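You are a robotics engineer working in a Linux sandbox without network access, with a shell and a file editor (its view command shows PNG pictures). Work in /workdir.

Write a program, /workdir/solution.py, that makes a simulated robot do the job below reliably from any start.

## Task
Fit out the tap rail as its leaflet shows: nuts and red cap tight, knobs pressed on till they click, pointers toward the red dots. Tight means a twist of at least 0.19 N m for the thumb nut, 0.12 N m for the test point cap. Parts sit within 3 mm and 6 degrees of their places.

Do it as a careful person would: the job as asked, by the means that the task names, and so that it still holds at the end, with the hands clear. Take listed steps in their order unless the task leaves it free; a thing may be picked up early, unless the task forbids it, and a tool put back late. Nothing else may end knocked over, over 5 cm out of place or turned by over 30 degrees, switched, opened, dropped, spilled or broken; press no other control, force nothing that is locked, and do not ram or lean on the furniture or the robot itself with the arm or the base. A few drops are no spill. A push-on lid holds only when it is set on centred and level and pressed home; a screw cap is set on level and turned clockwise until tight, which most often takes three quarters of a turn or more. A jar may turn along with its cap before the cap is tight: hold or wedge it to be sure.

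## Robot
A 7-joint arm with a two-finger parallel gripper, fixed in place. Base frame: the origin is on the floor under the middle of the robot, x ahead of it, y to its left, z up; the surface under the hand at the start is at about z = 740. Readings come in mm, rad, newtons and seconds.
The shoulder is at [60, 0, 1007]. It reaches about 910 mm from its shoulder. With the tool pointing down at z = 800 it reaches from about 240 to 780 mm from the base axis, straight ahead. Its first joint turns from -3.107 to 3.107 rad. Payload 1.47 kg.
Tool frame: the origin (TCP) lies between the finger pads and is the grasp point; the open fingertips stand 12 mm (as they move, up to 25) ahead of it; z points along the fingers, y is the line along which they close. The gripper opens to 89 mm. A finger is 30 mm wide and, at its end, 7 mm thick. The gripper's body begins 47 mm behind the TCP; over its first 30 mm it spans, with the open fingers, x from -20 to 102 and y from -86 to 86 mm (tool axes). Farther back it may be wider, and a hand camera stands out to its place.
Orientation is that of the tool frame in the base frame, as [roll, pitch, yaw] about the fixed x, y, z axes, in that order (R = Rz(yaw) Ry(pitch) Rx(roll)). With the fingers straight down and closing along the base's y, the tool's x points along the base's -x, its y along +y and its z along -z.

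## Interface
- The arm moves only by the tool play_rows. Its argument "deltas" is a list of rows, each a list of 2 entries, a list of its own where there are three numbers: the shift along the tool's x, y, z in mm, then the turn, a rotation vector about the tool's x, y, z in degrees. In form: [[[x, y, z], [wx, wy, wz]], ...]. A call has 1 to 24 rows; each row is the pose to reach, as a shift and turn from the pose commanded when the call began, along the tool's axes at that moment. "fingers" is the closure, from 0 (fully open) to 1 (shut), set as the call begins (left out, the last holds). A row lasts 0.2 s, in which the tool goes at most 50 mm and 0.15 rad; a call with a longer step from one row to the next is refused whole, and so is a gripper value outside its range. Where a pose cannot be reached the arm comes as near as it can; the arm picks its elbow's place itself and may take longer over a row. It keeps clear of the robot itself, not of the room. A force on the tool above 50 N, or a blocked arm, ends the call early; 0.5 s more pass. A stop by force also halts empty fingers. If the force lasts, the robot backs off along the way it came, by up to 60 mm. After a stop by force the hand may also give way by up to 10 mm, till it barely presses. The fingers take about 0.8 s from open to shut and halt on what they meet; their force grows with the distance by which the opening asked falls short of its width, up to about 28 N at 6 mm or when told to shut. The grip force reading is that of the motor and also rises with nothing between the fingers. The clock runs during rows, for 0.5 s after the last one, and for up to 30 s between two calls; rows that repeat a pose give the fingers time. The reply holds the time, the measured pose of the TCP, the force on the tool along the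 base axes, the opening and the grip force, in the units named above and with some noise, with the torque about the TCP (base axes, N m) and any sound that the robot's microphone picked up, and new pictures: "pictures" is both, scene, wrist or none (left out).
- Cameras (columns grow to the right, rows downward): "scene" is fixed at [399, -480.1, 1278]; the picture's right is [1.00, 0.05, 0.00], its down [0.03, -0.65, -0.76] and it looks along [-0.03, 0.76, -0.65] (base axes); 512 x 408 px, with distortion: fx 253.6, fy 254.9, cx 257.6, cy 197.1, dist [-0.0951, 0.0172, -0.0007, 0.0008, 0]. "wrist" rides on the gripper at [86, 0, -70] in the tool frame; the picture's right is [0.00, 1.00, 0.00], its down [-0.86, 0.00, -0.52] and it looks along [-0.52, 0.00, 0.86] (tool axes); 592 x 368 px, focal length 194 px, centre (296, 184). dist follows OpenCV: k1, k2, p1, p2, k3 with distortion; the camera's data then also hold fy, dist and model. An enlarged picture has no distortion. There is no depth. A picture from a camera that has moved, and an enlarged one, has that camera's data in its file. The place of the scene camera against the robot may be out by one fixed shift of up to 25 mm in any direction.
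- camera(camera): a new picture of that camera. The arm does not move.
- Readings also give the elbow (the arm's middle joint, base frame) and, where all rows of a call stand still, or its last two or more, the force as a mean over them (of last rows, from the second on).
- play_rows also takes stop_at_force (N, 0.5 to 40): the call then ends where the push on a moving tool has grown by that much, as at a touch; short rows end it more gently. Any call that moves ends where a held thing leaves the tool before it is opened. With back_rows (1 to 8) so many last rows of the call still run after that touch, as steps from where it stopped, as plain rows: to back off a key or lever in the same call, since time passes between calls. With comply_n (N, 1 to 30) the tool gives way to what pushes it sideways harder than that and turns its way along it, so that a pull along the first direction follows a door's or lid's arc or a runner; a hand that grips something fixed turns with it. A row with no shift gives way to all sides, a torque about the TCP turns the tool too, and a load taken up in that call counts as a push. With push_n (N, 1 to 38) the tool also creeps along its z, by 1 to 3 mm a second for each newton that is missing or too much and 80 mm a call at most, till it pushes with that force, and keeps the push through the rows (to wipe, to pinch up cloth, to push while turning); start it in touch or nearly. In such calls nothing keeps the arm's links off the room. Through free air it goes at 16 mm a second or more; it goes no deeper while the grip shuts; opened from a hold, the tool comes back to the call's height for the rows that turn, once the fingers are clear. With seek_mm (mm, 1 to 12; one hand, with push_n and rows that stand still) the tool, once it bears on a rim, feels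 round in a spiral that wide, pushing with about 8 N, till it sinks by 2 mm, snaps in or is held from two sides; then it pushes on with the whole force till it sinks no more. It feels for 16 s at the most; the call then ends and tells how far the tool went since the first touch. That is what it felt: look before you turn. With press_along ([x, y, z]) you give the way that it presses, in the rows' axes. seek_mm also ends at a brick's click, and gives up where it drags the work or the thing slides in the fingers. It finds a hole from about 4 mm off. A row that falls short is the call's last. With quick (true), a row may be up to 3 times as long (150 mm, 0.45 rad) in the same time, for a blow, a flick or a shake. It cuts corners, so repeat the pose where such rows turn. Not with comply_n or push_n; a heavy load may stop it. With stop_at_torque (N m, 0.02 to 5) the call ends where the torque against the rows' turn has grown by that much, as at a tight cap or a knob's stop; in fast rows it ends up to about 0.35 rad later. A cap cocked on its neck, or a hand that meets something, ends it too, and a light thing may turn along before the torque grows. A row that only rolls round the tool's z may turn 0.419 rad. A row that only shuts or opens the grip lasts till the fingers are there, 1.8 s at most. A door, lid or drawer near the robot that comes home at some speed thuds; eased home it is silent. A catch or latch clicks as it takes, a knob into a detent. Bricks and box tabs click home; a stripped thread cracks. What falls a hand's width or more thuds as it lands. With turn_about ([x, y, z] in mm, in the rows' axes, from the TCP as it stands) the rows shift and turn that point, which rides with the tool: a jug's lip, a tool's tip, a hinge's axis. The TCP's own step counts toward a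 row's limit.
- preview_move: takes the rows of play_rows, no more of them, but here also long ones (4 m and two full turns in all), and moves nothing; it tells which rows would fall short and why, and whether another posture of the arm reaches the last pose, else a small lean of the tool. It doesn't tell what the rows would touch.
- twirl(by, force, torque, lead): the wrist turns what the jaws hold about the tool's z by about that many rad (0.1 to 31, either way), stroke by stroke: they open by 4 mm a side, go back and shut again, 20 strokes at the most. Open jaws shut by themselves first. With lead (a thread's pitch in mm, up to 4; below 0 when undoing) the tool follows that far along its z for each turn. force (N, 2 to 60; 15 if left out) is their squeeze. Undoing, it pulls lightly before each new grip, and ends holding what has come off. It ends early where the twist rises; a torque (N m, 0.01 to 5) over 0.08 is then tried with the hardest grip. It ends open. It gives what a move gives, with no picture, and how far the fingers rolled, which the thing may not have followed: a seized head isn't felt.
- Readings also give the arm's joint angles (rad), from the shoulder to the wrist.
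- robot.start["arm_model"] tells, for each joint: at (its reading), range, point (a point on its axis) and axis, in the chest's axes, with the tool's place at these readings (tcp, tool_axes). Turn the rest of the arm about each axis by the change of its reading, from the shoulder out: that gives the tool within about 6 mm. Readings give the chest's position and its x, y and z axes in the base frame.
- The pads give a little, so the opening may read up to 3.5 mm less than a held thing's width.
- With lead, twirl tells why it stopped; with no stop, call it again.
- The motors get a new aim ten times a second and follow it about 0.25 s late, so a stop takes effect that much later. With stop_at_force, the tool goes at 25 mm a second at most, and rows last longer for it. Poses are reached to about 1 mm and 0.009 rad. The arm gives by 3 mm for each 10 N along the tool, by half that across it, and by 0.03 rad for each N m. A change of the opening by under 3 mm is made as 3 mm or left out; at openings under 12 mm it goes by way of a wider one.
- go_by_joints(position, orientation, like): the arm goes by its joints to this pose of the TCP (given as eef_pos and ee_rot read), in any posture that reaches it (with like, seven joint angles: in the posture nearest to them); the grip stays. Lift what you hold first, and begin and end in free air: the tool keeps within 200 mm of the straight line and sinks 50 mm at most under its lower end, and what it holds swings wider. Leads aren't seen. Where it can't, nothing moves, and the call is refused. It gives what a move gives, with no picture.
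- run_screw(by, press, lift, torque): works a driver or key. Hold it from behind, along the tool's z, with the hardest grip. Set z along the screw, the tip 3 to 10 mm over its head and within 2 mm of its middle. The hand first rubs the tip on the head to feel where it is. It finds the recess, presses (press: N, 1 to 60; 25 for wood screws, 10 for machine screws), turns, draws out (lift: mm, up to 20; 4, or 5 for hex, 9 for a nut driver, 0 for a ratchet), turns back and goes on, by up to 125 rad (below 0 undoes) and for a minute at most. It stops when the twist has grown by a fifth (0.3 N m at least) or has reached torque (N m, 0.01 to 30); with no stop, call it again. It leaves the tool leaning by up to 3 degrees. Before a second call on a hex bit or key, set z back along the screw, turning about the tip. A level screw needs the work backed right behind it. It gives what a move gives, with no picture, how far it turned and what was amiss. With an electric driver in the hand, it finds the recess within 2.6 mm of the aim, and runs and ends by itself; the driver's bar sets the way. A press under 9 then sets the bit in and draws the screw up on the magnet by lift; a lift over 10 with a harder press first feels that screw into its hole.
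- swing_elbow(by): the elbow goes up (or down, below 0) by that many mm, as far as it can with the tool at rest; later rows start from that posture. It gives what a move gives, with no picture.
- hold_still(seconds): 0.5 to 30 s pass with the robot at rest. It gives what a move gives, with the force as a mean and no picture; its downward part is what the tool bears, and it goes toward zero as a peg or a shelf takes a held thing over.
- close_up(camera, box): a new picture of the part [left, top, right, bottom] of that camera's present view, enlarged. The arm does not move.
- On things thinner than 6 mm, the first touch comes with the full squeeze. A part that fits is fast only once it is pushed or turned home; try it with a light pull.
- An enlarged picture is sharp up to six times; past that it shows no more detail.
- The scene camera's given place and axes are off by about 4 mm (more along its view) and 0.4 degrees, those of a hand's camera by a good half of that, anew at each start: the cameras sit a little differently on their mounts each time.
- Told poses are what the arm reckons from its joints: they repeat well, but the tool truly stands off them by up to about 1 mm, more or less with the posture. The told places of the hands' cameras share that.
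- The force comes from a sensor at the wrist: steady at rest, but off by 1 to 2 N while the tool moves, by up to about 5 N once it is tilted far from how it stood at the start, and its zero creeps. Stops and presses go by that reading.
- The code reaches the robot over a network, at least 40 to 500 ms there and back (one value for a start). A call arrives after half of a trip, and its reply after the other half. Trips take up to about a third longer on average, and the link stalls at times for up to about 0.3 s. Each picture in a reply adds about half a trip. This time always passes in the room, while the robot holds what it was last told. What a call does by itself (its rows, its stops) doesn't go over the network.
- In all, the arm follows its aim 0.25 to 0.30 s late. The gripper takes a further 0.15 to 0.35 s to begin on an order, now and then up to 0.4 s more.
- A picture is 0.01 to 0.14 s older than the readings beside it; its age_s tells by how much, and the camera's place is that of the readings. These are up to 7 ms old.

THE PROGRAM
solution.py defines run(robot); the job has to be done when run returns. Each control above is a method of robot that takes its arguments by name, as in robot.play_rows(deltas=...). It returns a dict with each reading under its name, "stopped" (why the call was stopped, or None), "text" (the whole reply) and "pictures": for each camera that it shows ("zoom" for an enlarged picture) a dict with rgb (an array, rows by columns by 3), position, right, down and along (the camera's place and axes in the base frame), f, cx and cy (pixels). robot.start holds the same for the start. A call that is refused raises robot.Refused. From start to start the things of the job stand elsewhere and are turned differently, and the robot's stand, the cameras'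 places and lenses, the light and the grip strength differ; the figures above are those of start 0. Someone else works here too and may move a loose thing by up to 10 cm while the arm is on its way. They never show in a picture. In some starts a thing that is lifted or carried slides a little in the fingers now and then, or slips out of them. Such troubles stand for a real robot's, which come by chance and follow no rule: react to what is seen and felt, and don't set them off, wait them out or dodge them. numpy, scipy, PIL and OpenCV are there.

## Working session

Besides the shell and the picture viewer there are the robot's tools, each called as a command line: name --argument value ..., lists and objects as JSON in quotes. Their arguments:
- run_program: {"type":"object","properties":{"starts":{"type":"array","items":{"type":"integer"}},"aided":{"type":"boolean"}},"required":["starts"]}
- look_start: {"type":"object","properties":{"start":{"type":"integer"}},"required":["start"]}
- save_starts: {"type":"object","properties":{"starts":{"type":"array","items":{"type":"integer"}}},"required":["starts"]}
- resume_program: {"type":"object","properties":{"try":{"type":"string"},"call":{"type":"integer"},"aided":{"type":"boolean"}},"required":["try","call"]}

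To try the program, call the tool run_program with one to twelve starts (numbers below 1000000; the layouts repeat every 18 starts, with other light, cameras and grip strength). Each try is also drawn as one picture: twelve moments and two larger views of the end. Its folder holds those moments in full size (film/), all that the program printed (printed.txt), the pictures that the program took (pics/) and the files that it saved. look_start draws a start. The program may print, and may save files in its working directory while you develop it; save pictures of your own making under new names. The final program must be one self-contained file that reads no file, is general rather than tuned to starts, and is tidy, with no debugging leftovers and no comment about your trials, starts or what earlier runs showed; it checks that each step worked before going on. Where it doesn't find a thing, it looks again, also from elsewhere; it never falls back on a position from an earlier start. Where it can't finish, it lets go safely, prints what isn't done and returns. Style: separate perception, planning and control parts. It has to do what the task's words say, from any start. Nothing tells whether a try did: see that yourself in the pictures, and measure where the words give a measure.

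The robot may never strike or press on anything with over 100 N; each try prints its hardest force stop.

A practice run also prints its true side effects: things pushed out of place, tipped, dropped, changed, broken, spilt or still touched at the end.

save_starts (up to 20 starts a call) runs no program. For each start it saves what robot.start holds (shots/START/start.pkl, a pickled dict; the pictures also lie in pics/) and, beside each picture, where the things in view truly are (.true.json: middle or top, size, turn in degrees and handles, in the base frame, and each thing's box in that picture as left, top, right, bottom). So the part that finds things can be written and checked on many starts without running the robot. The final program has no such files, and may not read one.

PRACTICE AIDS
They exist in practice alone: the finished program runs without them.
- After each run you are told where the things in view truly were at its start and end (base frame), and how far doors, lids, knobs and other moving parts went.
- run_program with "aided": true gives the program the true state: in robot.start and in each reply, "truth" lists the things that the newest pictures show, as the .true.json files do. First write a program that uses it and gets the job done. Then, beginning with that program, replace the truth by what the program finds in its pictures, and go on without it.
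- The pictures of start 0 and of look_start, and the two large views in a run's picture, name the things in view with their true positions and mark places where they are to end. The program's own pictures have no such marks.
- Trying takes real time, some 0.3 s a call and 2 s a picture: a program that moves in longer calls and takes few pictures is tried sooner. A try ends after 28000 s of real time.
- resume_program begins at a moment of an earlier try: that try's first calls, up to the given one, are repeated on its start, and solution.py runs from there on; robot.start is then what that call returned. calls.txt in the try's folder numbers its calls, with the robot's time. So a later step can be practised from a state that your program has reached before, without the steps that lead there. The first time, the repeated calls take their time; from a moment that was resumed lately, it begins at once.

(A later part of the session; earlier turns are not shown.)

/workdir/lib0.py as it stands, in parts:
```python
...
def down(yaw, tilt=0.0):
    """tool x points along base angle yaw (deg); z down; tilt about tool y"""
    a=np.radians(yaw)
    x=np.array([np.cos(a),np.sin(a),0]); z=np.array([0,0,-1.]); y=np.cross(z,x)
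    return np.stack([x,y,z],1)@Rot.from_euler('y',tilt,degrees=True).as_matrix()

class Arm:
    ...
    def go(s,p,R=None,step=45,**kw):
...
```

run_program --starts '[0]' --aided true

```text
start 0: the program ran to its end; ended at 9 s after 10 calls; force stops 0; side effects: none; picture: runs/002_start0/film.png
truly, at the start (base frame, mm): tap seal middle [527.0, 81.0, 744.0], turned 171.0 degrees; gas tap middle [403.0, 159.0, 776.0], turned 63.0 degrees; spark switch middle [693.0, -119.0, 746.0], turned -149.0 degrees; bezel middle [475.0, -59.0, 744.0], turned -173.0 degrees; tap seal middle [475.0, 177.0, 744.0], turned -173.0 degrees; gas tap middle [558.0, 278.0, 776.0], turned -160.0 degrees; spark switch middle [755.0, -149.0, 746.0], turned -118.0 degrees; bezel middle [507.0, 1.0, 744.0], turned -18.0 degrees; tap seal middle [412.0, 267.0, 744.0], turned 102.0 degrees; gas tap middle [702.0, 264.0, 776.0], turned -140.0 degrees; spark switch middle [407.0, 60.0, 746.0], turned -143.0 degrees; bezel middle [515.0, -194.0, 744.0], turned -81.0 degrees; control panel middle [713.0, 55.0, 745.0], turned -88.0 degrees; control knob middle [507.0, -288.0, 753.0], turned 78.0 degrees; control knob middle [704.0, -270.0, 753.0], turned -100.0 degrees; control knob middle [656.0, -211.0, 753.0], turned -20.0 degrees
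truly, at the end (base frame, mm): tap seal middle [527.0, 81.0, 744.0], turned 171.0 degrees; gas tap middle [403.0, 159.0, 776.0], turned 63.0 degrees; spark switch middle [693.0, -119.0, 746.0], turned -149.0 degrees; bezel middle [475.0, -59.0, 744.0], turned -173.0 degrees; tap seal middle [475.0, 177.0, 744.0], turned -173.0 degrees; gas tap middle [558.0, 278.0, 776.0], turned -160.0 degrees; spark switch middle [755.0, -149.0, 746.0], turned -118.0 degrees; bezel middle [507.0, 1.0, 744.0], turned -18.0 degrees; tap seal middle [412.0, 267.0, 744.0], turned 102.0 degrees; gas tap middle [702.0, 264.0, 776.0], turned -140.0 degrees; spark switch middle [407.0, 60.0, 746.0], turned -143.0 degrees; bezel middle [515.0, -194.0, 744.0], turned -81.0 degrees; control panel middle [713.0, 55.0, 745.0], turned -88.0 degrees; control knob middle [507.0, -288.0, 753.0], turned 78.0 degrees; control knob middle [704.0, -270.0, 753.0], turned -100.0 degrees; control knob middle [656.0, -211.0, 753.0], turned -20.0 degrees
z': [740.0, 766.0]}, {'name': 'control knob', 'centre': [656.0, -211.0, 753.0], 'size': [34.0, 34.0, 26.0], 'yaw': -20.0, 'tilt': 0, 'foot_top_z': [740.0, 766.0]}]
time: 2.2
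eef_pos: [620.4, 60.0, 1000.4]
ee_rot: [3.14, -0.001, -3.14]
ft_force: [-0.3, 0.6, 0.2]
ft_torque: [-0.06, -0.03, 0.01]
finger_gap: 88.8
gripper_force: 0.0
joint angles: [0.208, 0.304, -0.122, 1.559, 0.04, 1.281, -3.063]
elbow: [196.2, 21.9, 1270.9]
joints allow a turn about the tool's z of: [6.283, 0.0]
chest position: [0.1, 0.2, 1006.9]
chest axes: [[1.0, 0.0, 0.0], [0.0, 1.0, -0.0001], [0.0, 0.0001, 1.0]]
time: 4.3
eef_pos: [679.7, 90.3, 949.7]
ee_rot: [-3.136, 0.257, 3.142]
ft_force: [0.0, 0.0, -0.1]
ft_torque: [0.0, -0.01, 0.0]
finger_gap: 88.8
gripper_force: 0.1
joint angles: [0.25, 0.361, -0.106, 1.702, -0.009, 0.826, -2.981]
elbow: [209.2, 32.0, 1263.0]
joints allow a turn about the tool's z of: [6.283, -0.175]
chest position: [0.1, 0.1, 1006.9]
chest axes: [[1.0, 0.0, 0.0], [0.0, 1.0, 0.0], [0.0, 0.0, 1.0]]
taken
2.00 times; it has an f, cx and cy of its own {'position': array([580.3,  90. , 995. ]), 'right': array([-6.0e-04,  1.0e+00, -5.7e-03]), 'down': array([0.6958, 0.0046, 0.7182]), 'along': array([ 0.7182, -0.0035, -0.6958]), 'f': 389.1, 'cx': 296.0, 'cy': 368.0, 'age_s': 0.07, 'rgb': (368, 592, 3)}
2.00 times; it has an f, cx and cy of its own {'position': array([580.4,  90. , 995. ]), 'right': array([-7.0e-04,  1.0e+00, -5.7e-03]), 'down': array([0.6959, 0.0046, 0.7182]), 'along': array([ 0.7182, -0.0035, -0.6959]), 'f': 389.1, 'cx': 296.0, 'cy': 184.0, 'age_s': 0.073, 'rgb': (368, 592, 3)}
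2.00 times; it has an f, cx and cy of its own {'position': array([580.4,  90. , 995. ]), 'right': array([-6.0e-04,  1.0e+00, -5.7e-03]), 'down': array([0.6959, 0.0046, 0.7181]), 'along': array([ 0.7182, -0.0035, -0.6959]), 'f': 389.1, 'cx': 592.0, 'cy': 368.0, 'age_s': 0.073, 'rgb': (368, 592, 3)}
2.00 times; it has an f, cx and cy of its own {'position': array([580.4,  90. , 995. ]), 'right': array([-6.0e-04,  1.0e+00, -5.7e-03]), 'down': array([0.6958, 0.0046, 0.7182]), 'along': array([ 0.7182, -0.0035, -0.6958]), 'f': 389.1, 'cx': 0.0, 'cy': 368.0, 'age_s': 0.093, 'rgb': (368, 592, 3)}
1.96 times; it has an f, cx and cy of its own {'position': array([ 399. , -480.1, 1278. ]), 'right': array([0.999 , 0.0455, 0.    ]), 'down': array([ 0.0295, -0.6478, -0.7612]), 'along': array([-0.0346,  0.7604, -0.6485]), 'f': 495.9, 'cx': -81.7, 'cy': 208.6, 'age_s': 0.078, 'rgb': (410, 512, 3)}
```

look_start --start 12

```text
time: 0.0
eef_pos: [317.2, -425.1, 1106.8]
ee_rot: [3.14, 0.0, -3.14]
ft_force: [0.0, 0.0, 0.0]
ft_torque: [0.0, 0.0, 0.0]
finger_gap: 88.9
gripper_force: 0.1
joint angles: [-1.016, 0.077, -0.01, 1.548, 0.002, 1.518, 2.114]
elbow: [99.0, -63.9, 1295.1]
chest position: [-0.1, 0.0, 1006.9]
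chest axes: [[1.0, 0.0, 0.0], [0.0, 1.0, 0.0], [0.0, 0.0, 1.0]]
pictures: runs/003_start12/pics/000_scene.png, runs/003_start12/pics/000_wrist.png
```

```bash
cd /workdir; ls -R runs/002_start0; cat runs/002_start0/calls.txt
```

```text
runs/002_start0:
calls.txt
film
film.png
pics
printed.txt
solution.py

runs/002_start0/film:
00_0s.png
01_0s.png
02_0s.png
03_5s.png
04_5s.png
05_5s.png
06_5s.png
07_5s.png
08_5s.png
09_9s.png
10_9s.png
11_9s.png

runs/002_start0/pics:
000_scene.json
000_scene.png
000_wrist.json
000_wrist.png
002_wrist.json
002_wrist.png
004_wrist.json
004_wrist.png
005_zoom.json
005_zoom.png
007_zoom.json
007_zoom.png
008_zoom.json
008_zoom.png
009_zoom.json
009_zoom.png
010_zoom.json
010_zoom.png
011_zoom.json
011_zoom.png
1 2.2 s play_rows
2 2.6 s camera
3 4.3 s play_rows
4 4.7 s camera
5 5.3 s close_up
6 6.0 s close_up
7 6.6 s close_up
8 7.2 s close_up
9 7.8 s close_up
10 8.4 s close_up
```

View /workdir/runs/002_start0/film.png

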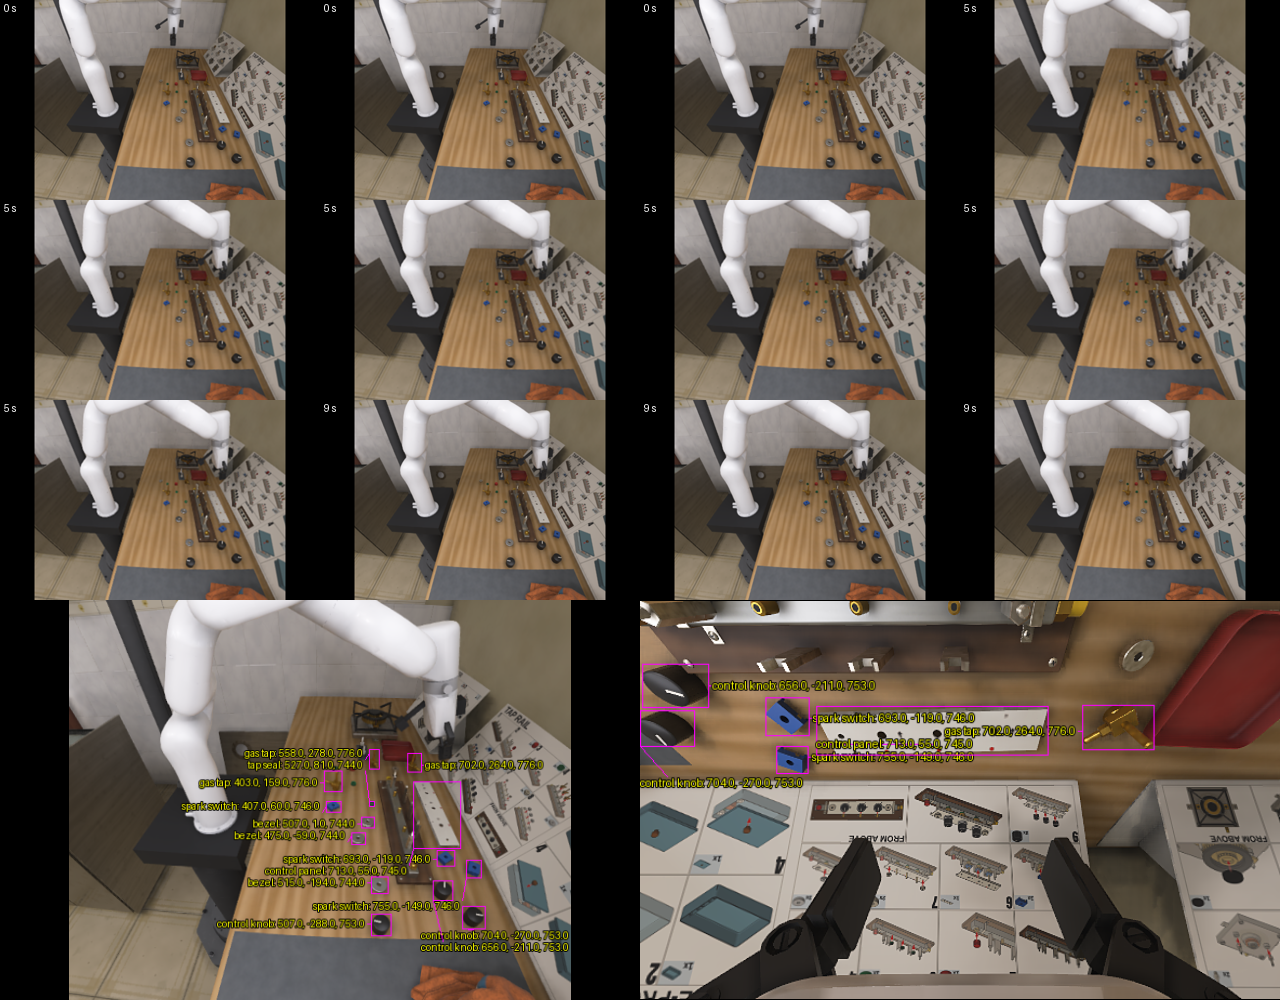

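```bash
cd /workdir; cat >> lib0.py <<'EOF'

CAM=np.array([86,0,-70.])
def proj(pic,P):
    d=np.atleast_2d(P)-pic['position']
    z=d@pic['along']
    return np.stack([pic['cx']+pic['f']*(d@pic['right'])/z, pic['cy']+pic['f']*(d@pic['down'])/z],1)
def zoom_at(robot,pic,P,k):
    u,v=proj(pic,P)[0]; w,h=592/k,368/k
    l=np.clip(u-w/2,0,592-w); t=np.clip(v-h/2,0,368-h)
    return robot.close_up(camera='wrist',box=[float(l),float(t),float(l+w),float(t+h)])['pictures']['zoom']
EOF
cat lib0.py > solution.py; cat >> solution.py <<'EOF'

def run(robot):
    a=Arm(robot)
    R=down(180,-40)
    r=a.go(np.array([660,70,1050])-R@CAM,R)
    print(r['text'])
    r=robot.camera(camera='wrist')
    for j in range(3):
      for i in range(3):
        l=296-148+i*98.67; t=30+j*61.33
        robot.close_up(camera='wrist',box=[l,t,l+98.67,t+61.33])
    robot.close_up(camera='wrist',box=[148,30,444,214])
EOF
```

```text
(no output)
```

run_program --starts '[0]'

```text
start 0: the program ran to its end; ended at 10 s after 12 calls; force stops 0; side effects: none; picture: runs/004_start0/film.png
truly, at the start (base frame, mm): tap seal middle [527.0, 81.0, 744.0], turned 171.0 degrees; gas tap middle [403.0, 159.0, 776.0], turned 63.0 degrees; spark switch middle [693.0, -119.0, 746.0], turned -149.0 degrees; bezel middle [475.0, -59.0, 744.0], turned -173.0 degrees; tap seal middle [475.0, 177.0, 744.0], turned -173.0 degrees; gas tap middle [558.0, 278.0, 776.0], turned -160.0 degrees; spark switch middle [755.0, -149.0, 746.0], turned -118.0 degrees; bezel middle [507.0, 1.0, 744.0], turned -18.0 degrees; tap seal middle [412.0, 267.0, 744.0], turned 102.0 degrees; gas tap middle [702.0, 264.0, 776.0], turned -140.0 degrees; spark switch middle [407.0, 60.0, 746.0], turned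 -143.0 degrees; bezel middle [515.0, -194.0, 744.0], turned -81.0 degrees; control panel middle [713.0, 55.0, 745.0], turned -88.0 degrees; control knob middle [507.0, -288.0, 753.0], turned 78.0 degrees; control knob middle [704.0, -270.0, 753.0], turned -100.0 degrees; control knob middle [656.0, -211.0, 753.0], turned -20.0 degrees
truly, at the end (base frame, mm): tap seal middle [527.0, 81.0, 744.0], turned 171.0 degrees; gas tap middle [403.0, 159.0, 776.0], turned 63.0 degrees; spark switch middle [693.0, -119.0, 746.0], turned -149.0 degrees; bezel middle [475.0, -59.0, 744.0], turned -173.0 degrees; gas tap middle [558.0, 278.0, 776.0], turned -160.0 degrees; spark switch middle [755.0, -149.0, 746.0], turned -118.0 degrees; bezel middle [507.0, 1.0, 744.0], turned -18.0 degrees; gas tap middle [702.0, 264.0, 776.0], turned -140.0 degrees; spark switch middle [407.0, 60.0, 746.0], turned -143.0 degrees; bezel middle [515.0, -194.0, 744.0], turned -81.0 degrees; control panel middle [713.0, 55.0, 745.0], turned -88.0 degrees; control knob middle [507.0, -288.0, 753.0], turned 78.0 degrees; control knob middle [704.0, -270.0, 753.0], turned -100.0 degrees; control knob middle [656.0, -211.0, 753.0], turned -20.0 degrees; thumb nut middle [631.0, 260.0, 747.0], turned 39.0 degrees; thumb nut middle [362.0, 298.0, 747.0], turned -26.0 degrees
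time: 2.8
eef_pos: [771.4, 69.8, 1052.3]
ee_rot: [-3.14, 0.698, -3.14]
ft_force: [0.1, 0.0, 0.3]
ft_torque: [0.01, 0.02, 0.0]
finger_gap: 88.8
gripper_force: 0.0
joint angles: [0.232, 0.37, -0.145, 1.623, -0.054, 0.459, -2.986]
elbow: [212.2, 27.9, 1260.9]
joints allow a turn about the tool's z of: [6.283, -0.524]
chest position: [0.1, 0.1, 1006.9]
chest axes: [[1.0, -0.0001, 0.0], [0.0001, 1.0, 0.0], [0.0, 0.0, 1.0]]
```

```bash
cd /workdir; ls runs/004_start0/pics; python3 -c "
import cv2,glob,numpy as np
f=sorted(glob.glob('runs/004_start0/pics/*zoom.png'))
im=[cv2.resize(cv2.imread(x),(592,368)) for x in f]
M=np.vstack([np.hstack(im[3*j:3*j+3]) for j in range(3)])
cv2.imwrite('tmp/leaf.png',M[::-1,::-1])
"
```

```text
000_scene.json
000_scene.png
000_wrist.json
000_wrist.png
002_wrist.json
002_wrist.png
003_zoom.json
003_zoom.png
004_zoom.json
004_zoom.png
005_zoom.json
005_zoom.png
006_zoom.json
006_zoom.png
008_zoom.json
008_zoom.png
009_zoom.json
009_zoom.png
010_zoom.json
010_zoom.png
011_zoom.json
011_zoom.png
012_zoom.json
012_zoom.png
013_zoom.json
013_zoom.png
```

View /workdir/tmp/leaf.png

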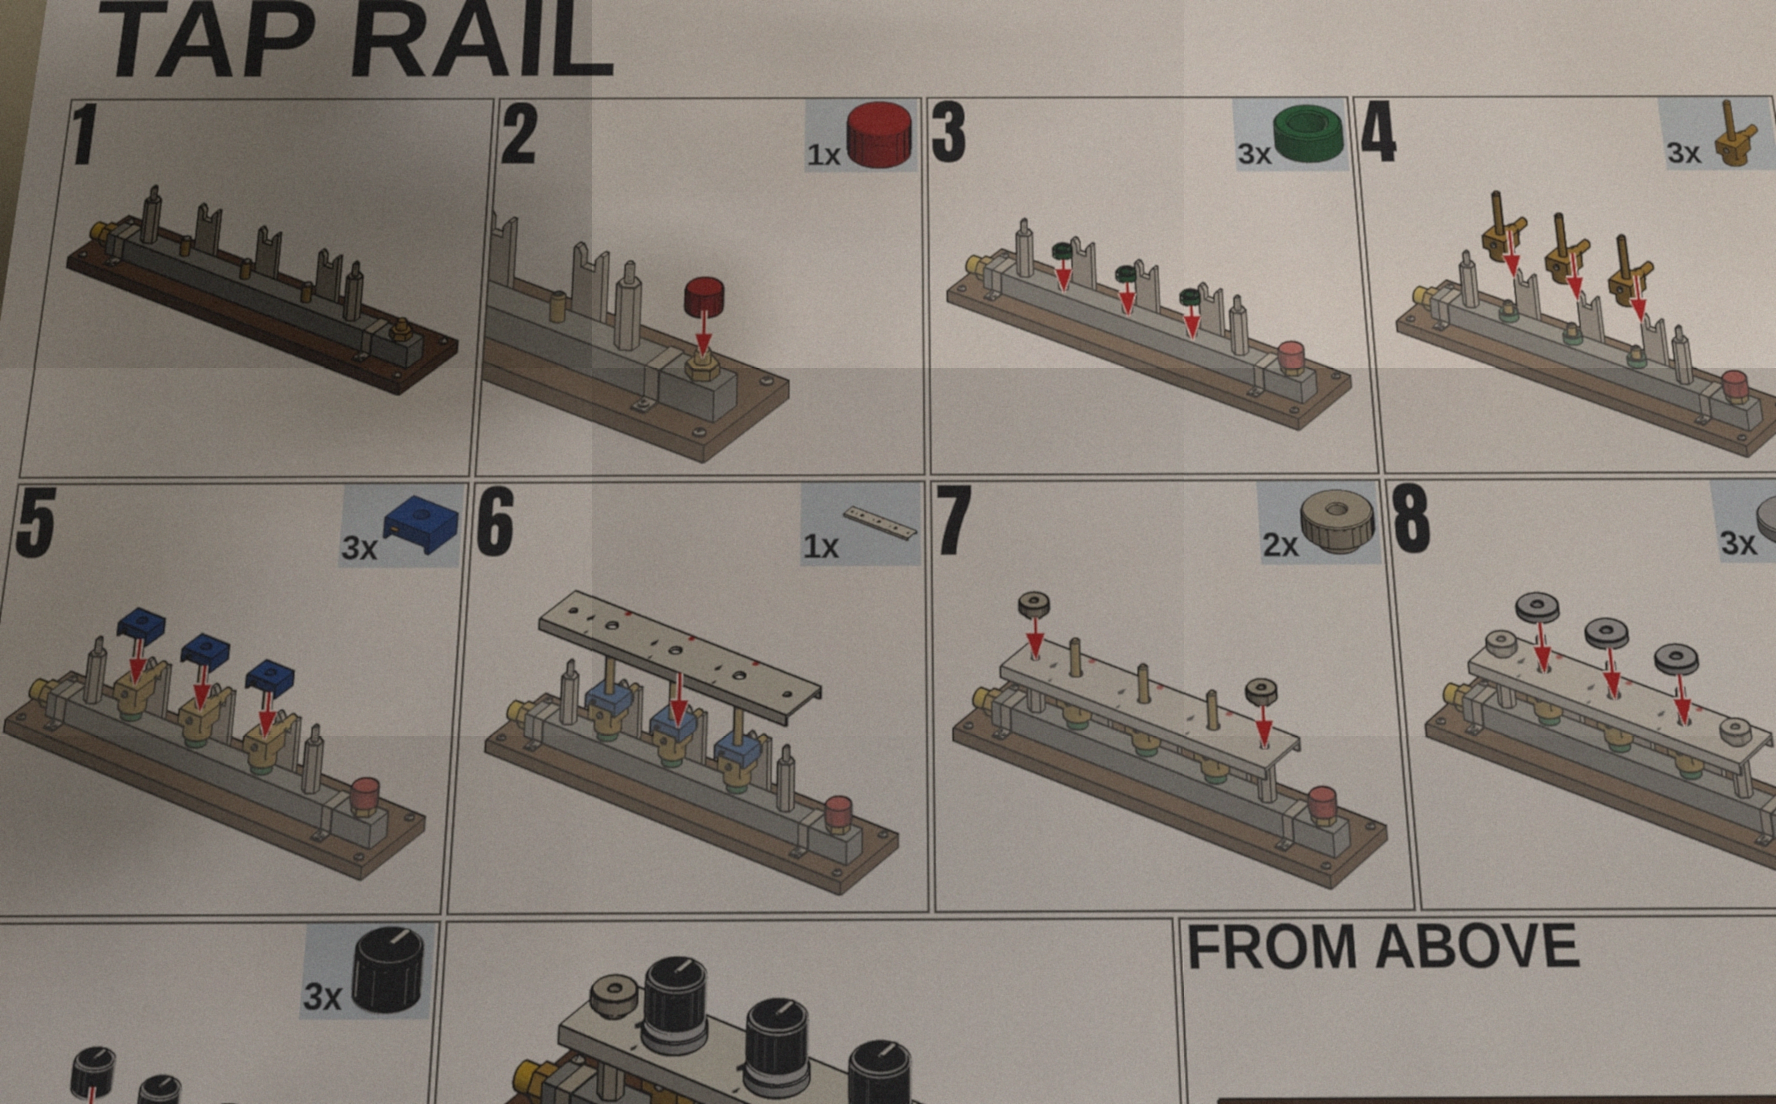

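```bash
cd /workdir; cat lib0.py > solution.py; cat >> solution.py <<'EOF'

STORE={}
def view(a,robot,name,P,yaw,tilt,dist,ks,offs=(0,)):
    R=down(yaw,tilt)
    # line of sight 12 deg above optical axis
    ang=np.radians(31-14); los=R@np.array([-np.sin(ang),0,np.cos(ang)])
    c=np.array(P)-los*dist
    p=c-R@CAM
    r=a.go(p,R)
    print(name,np.round(p),r['eef_pos'],r['joint angles'])
    pic=robot.camera(camera='wrist')['pictures']['wrist']
    STORE[name+'_w']=pic
    for k in ks:
      for i,o in enumerate(offs):
        STORE[f'{name}_{k}_{i}']=zoom_at(robot,pic,np.array(P)+np.array(o),k)

def run(robot):
    a=Arm(robot)
    R=down(180,-30)
    r=a.go(np.array([660,70,1000])-R@CAM,R)
    pic=robot.camera(camera='wrist')['pictures']['wrist']
    for i in range(3):
        l=296-195+i*130
        STORE[f'leaf{i}']=robot.close_up(camera='wrist',box=[l,30,l+130,30+81])['pictures']['zoom']
    a.go([600,20,1000],down(180))
    offs=[(0,y,0) for y in (130,65,0,-65,-130,-180)]
    view(a,robot,'railtop',[590,30,790],180,17,230,[6],offs)
    view(a,robot,'railfront',[590,30,790],180,-35,230,[6],offs)
    a.go([550,20,1000],down(180))
    view(a,robot,'tap',[403,159,770],180,-35,170,[4])
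    view(a,robot,'sw',[407,60,746],180,-35,170,[6])
    view(a,robot,'bez',[475,-59,744],180,-35,170,[6])
    view(a,robot,'seal',[412,267,744],180,-35,170,[6])
    view(a,robot,'nut',[362,298,744],180,-35,170,[6])
    view(a,robot,'cap',[475,270,744],180,-35,170,[6])
    a.go([450,-100,950],down(180))
    view(a,robot,'knob',[507,-288,753],180,-35,170,[6])
    a.go([450,-100,1000],down(180))
    view(a,robot,'panel',[713,55,750],180,10,230,[6],[(0,y,0) for y in (100,0,-100)])
    pickle.dump(STORE,open('store.pkl','wb'))
EOF
```

```text
(no output)
```

run_program --starts '[0]'

```text
start 0: the program ran to its end; ended at 59 s after 51 calls; force stops 0; side effects: none; picture: runs/005_start0/film.png
truly, at the start (base frame, mm): tap seal middle [527.0, 81.0, 744.0], turned 171.0 degrees; gas tap middle [403.0, 159.0, 776.0], turned 63.0 degrees; spark switch middle [693.0, -119.0, 746.0], turned -149.0 degrees; bezel middle [475.0, -59.0, 744.0], turned -173.0 degrees; tap seal middle [475.0, 177.0, 744.0], turned -173.0 degrees; gas tap middle [558.0, 278.0, 776.0], turned -160.0 degrees; spark switch middle [755.0, -149.0, 746.0], turned -118.0 degrees; bezel middle [507.0, 1.0, 744.0], turned -18.0 degrees; tap seal middle [412.0, 267.0, 744.0], turned 102.0 degrees; gas tap middle [702.0, 264.0, 776.0], turned -140.0 degrees; spark switch middle [407.0, 60.0, 746.0], turned -143.0 degrees; bezel middle [515.0, -194.0, 744.0], turned -81.0 degrees; control panel middle [713.0, 55.0, 745.0], turned -88.0 degrees; control knob middle [507.0, -288.0, 753.0], turned 78.0 degrees; control knob middle [704.0, -270.0, 753.0], turned -100.0 degrees; control knob middle [656.0, -211.0, 753.0], turned -20.0 degrees
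truly, at the end (base frame, mm): tap seal middle [527.0, 81.0, 744.0], turned 171.0 degrees; gas tap middle [403.0, 159.0, 776.0], turned 63.0 degrees; spark switch middle [693.0, -119.0, 746.0], turned -149.0 degrees; bezel middle [475.0, -59.0, 744.0], turned -173.0 degrees; gas tap middle [558.0, 278.0, 776.0], turned -160.0 degrees; spark switch middle [755.0, -149.0, 746.0], turned -118.0 degrees; bezel middle [507.0, 1.0, 744.0], turned -18.0 degrees; gas tap middle [702.0, 264.0, 776.0], turned -140.0 degrees; spark switch middle [407.0, 60.0, 746.0], turned -143.0 degrees; bezel middle [515.0, -194.0, 744.0], turned -81.0 degrees; control panel middle [713.0, 55.0, 745.0], turned -88.0 degrees; control knob middle [507.0, -288.0, 753.0], turned 78.0 degrees; control knob middle [704.0, -270.0, 753.0], turned -100.0 degrees; control knob middle [656.0, -211.0, 753.0], turned -20.0 degrees; thumb nut middle [631.0, 260.0, 747.0], turned 39.0 degrees; thumb nut middle [362.0, 298.0, 747.0], turned -26.0 degrees
railtop [652.  30. 928.] [651.8, 30.1, 927.8] [-0.084, 0.778, 0.237, 1.011, -0.133, 1.665, -3.021]
railfront [519.  30. 924.] [519.3, 29.8, 924.2] [-0.096, -0.232, 0.159, 2.707, -0.093, 0.054, -2.976]
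tap [380. 159. 867.] [379.3, 159.0, 866.5] [1.339, -0.625, -0.853, 2.878, -1.534, 0.709, -1.415]
sw [384.  60. 843.] [382.8, 60.1, 842.2] [0.99, -0.787, -1.079, 3.004, -1.82, 0.595, -1.656]
bez [452. -59. 841.] [451.5, -58.3, 840.8] [1.023, -0.7, -1.499, 2.737, -1.88, 0.361, -1.995]
seal [389. 267. 841.] [388.6, 266.2, 840.2] [2.028, -0.187, -1.253, 2.609, -1.433, 0.579, -1.145]
nut [339. 298. 841.] [339.5, 297.5, 840.1] [2.117, -0.195, -1.147, 2.621, -1.335, 0.682, -1.068]
cap [452. 270. 841.] [452.4, 269.6, 840.6] [1.85, 0.218, -1.241, 2.496, -1.086, 0.18, -1.435]
knob [ 484. -288.  850.] [484.0, -288.2, 849.6] [0.958, -1.293, -1.656, 2.325, -1.518, 0.716, -2.976]
panel [758.  55. 894.] [725.1, 38.4, 905.3] [3.028, -1.241, -2.124, 0.384, -0.908, 1.838, -2.922]
```

```bash
cd /workdir; ls runs/005_start0; cat > mont.py <<'EOF'
import cv2,numpy as np
def mont(ims,cols,path,flip=False,scale=1,labels=None):
    out=[]
    for i,im in enumerate(ims):
        im=im['rgb'] if isinstance(im,dict) else im
        im=cv2.resize(np.ascontiguousarray(im[:,:,::-1]),(int(592*scale),int(368*scale)),interpolation=cv2.INTER_CUBIC if scale>1 else cv2.INTER_AREA)
        if flip: im=im[::-1,::-1].copy()
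        if labels: cv2.putText(im,str(labels[i]),(4,16),0,0.5,(0,255,255),1)
        out.append(im)
    while len(out)%cols: out.append(out[0]*0)
    cv2.imwrite(path,np.vstack([np.hstack(out[i:i+cols]) for i in range(0,len(out),cols)]))
EOF
python3 -c "
import pickle; from mont import *
S=pickle.load(open('runs/005_start0/store.pkl','rb')); print(list(S))
mont([S['leaf2'],S['leaf1'],S['leaf0']]+[S[f'railtop_6_{i}'] for i in range(6)],3,'tmp/a.png',True)
mont([S[f'railfront_6_{i}'] for i in range(6)]+[S[f'panel_6_{i}'] for i in range(3)],3,'tmp/b.png',True)
mont([S[k] for k in ['tap_4_0','sw_6_0','bez_6_0','seal_6_0','nut_6_0','cap_6_0','knob_6_0','railtop_w','railfront_w']],3,'tmp/c.png',True)
"
```

```text
calls.txt
film
film.png
pics
printed.txt
solution.py
store.pkl
['leaf0', 'leaf1', 'leaf2', 'railtop_w', 'railtop_6_0', 'railtop_6_1', 'railtop_6_2', 'railtop_6_3', 'railtop_6_4', 'railtop_6_5', 'railfront_w', 'railfront_6_0', 'railfront_6_1', 'railfront_6_2', 'railfront_6_3', 'railfront_6_4', 'railfront_6_5', 'tap_w', 'tap_4_0', 'sw_w', 'sw_6_0', 'bez_w', 'bez_6_0', 'seal_w', 'seal_6_0', 'nut_w', 'nut_6_0', 'cap_w', 'cap_6_0', 'knob_w', 'knob_6_0', 'panel_w', 'panel_6_0', 'panel_6_1', 'panel_6_2']
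```

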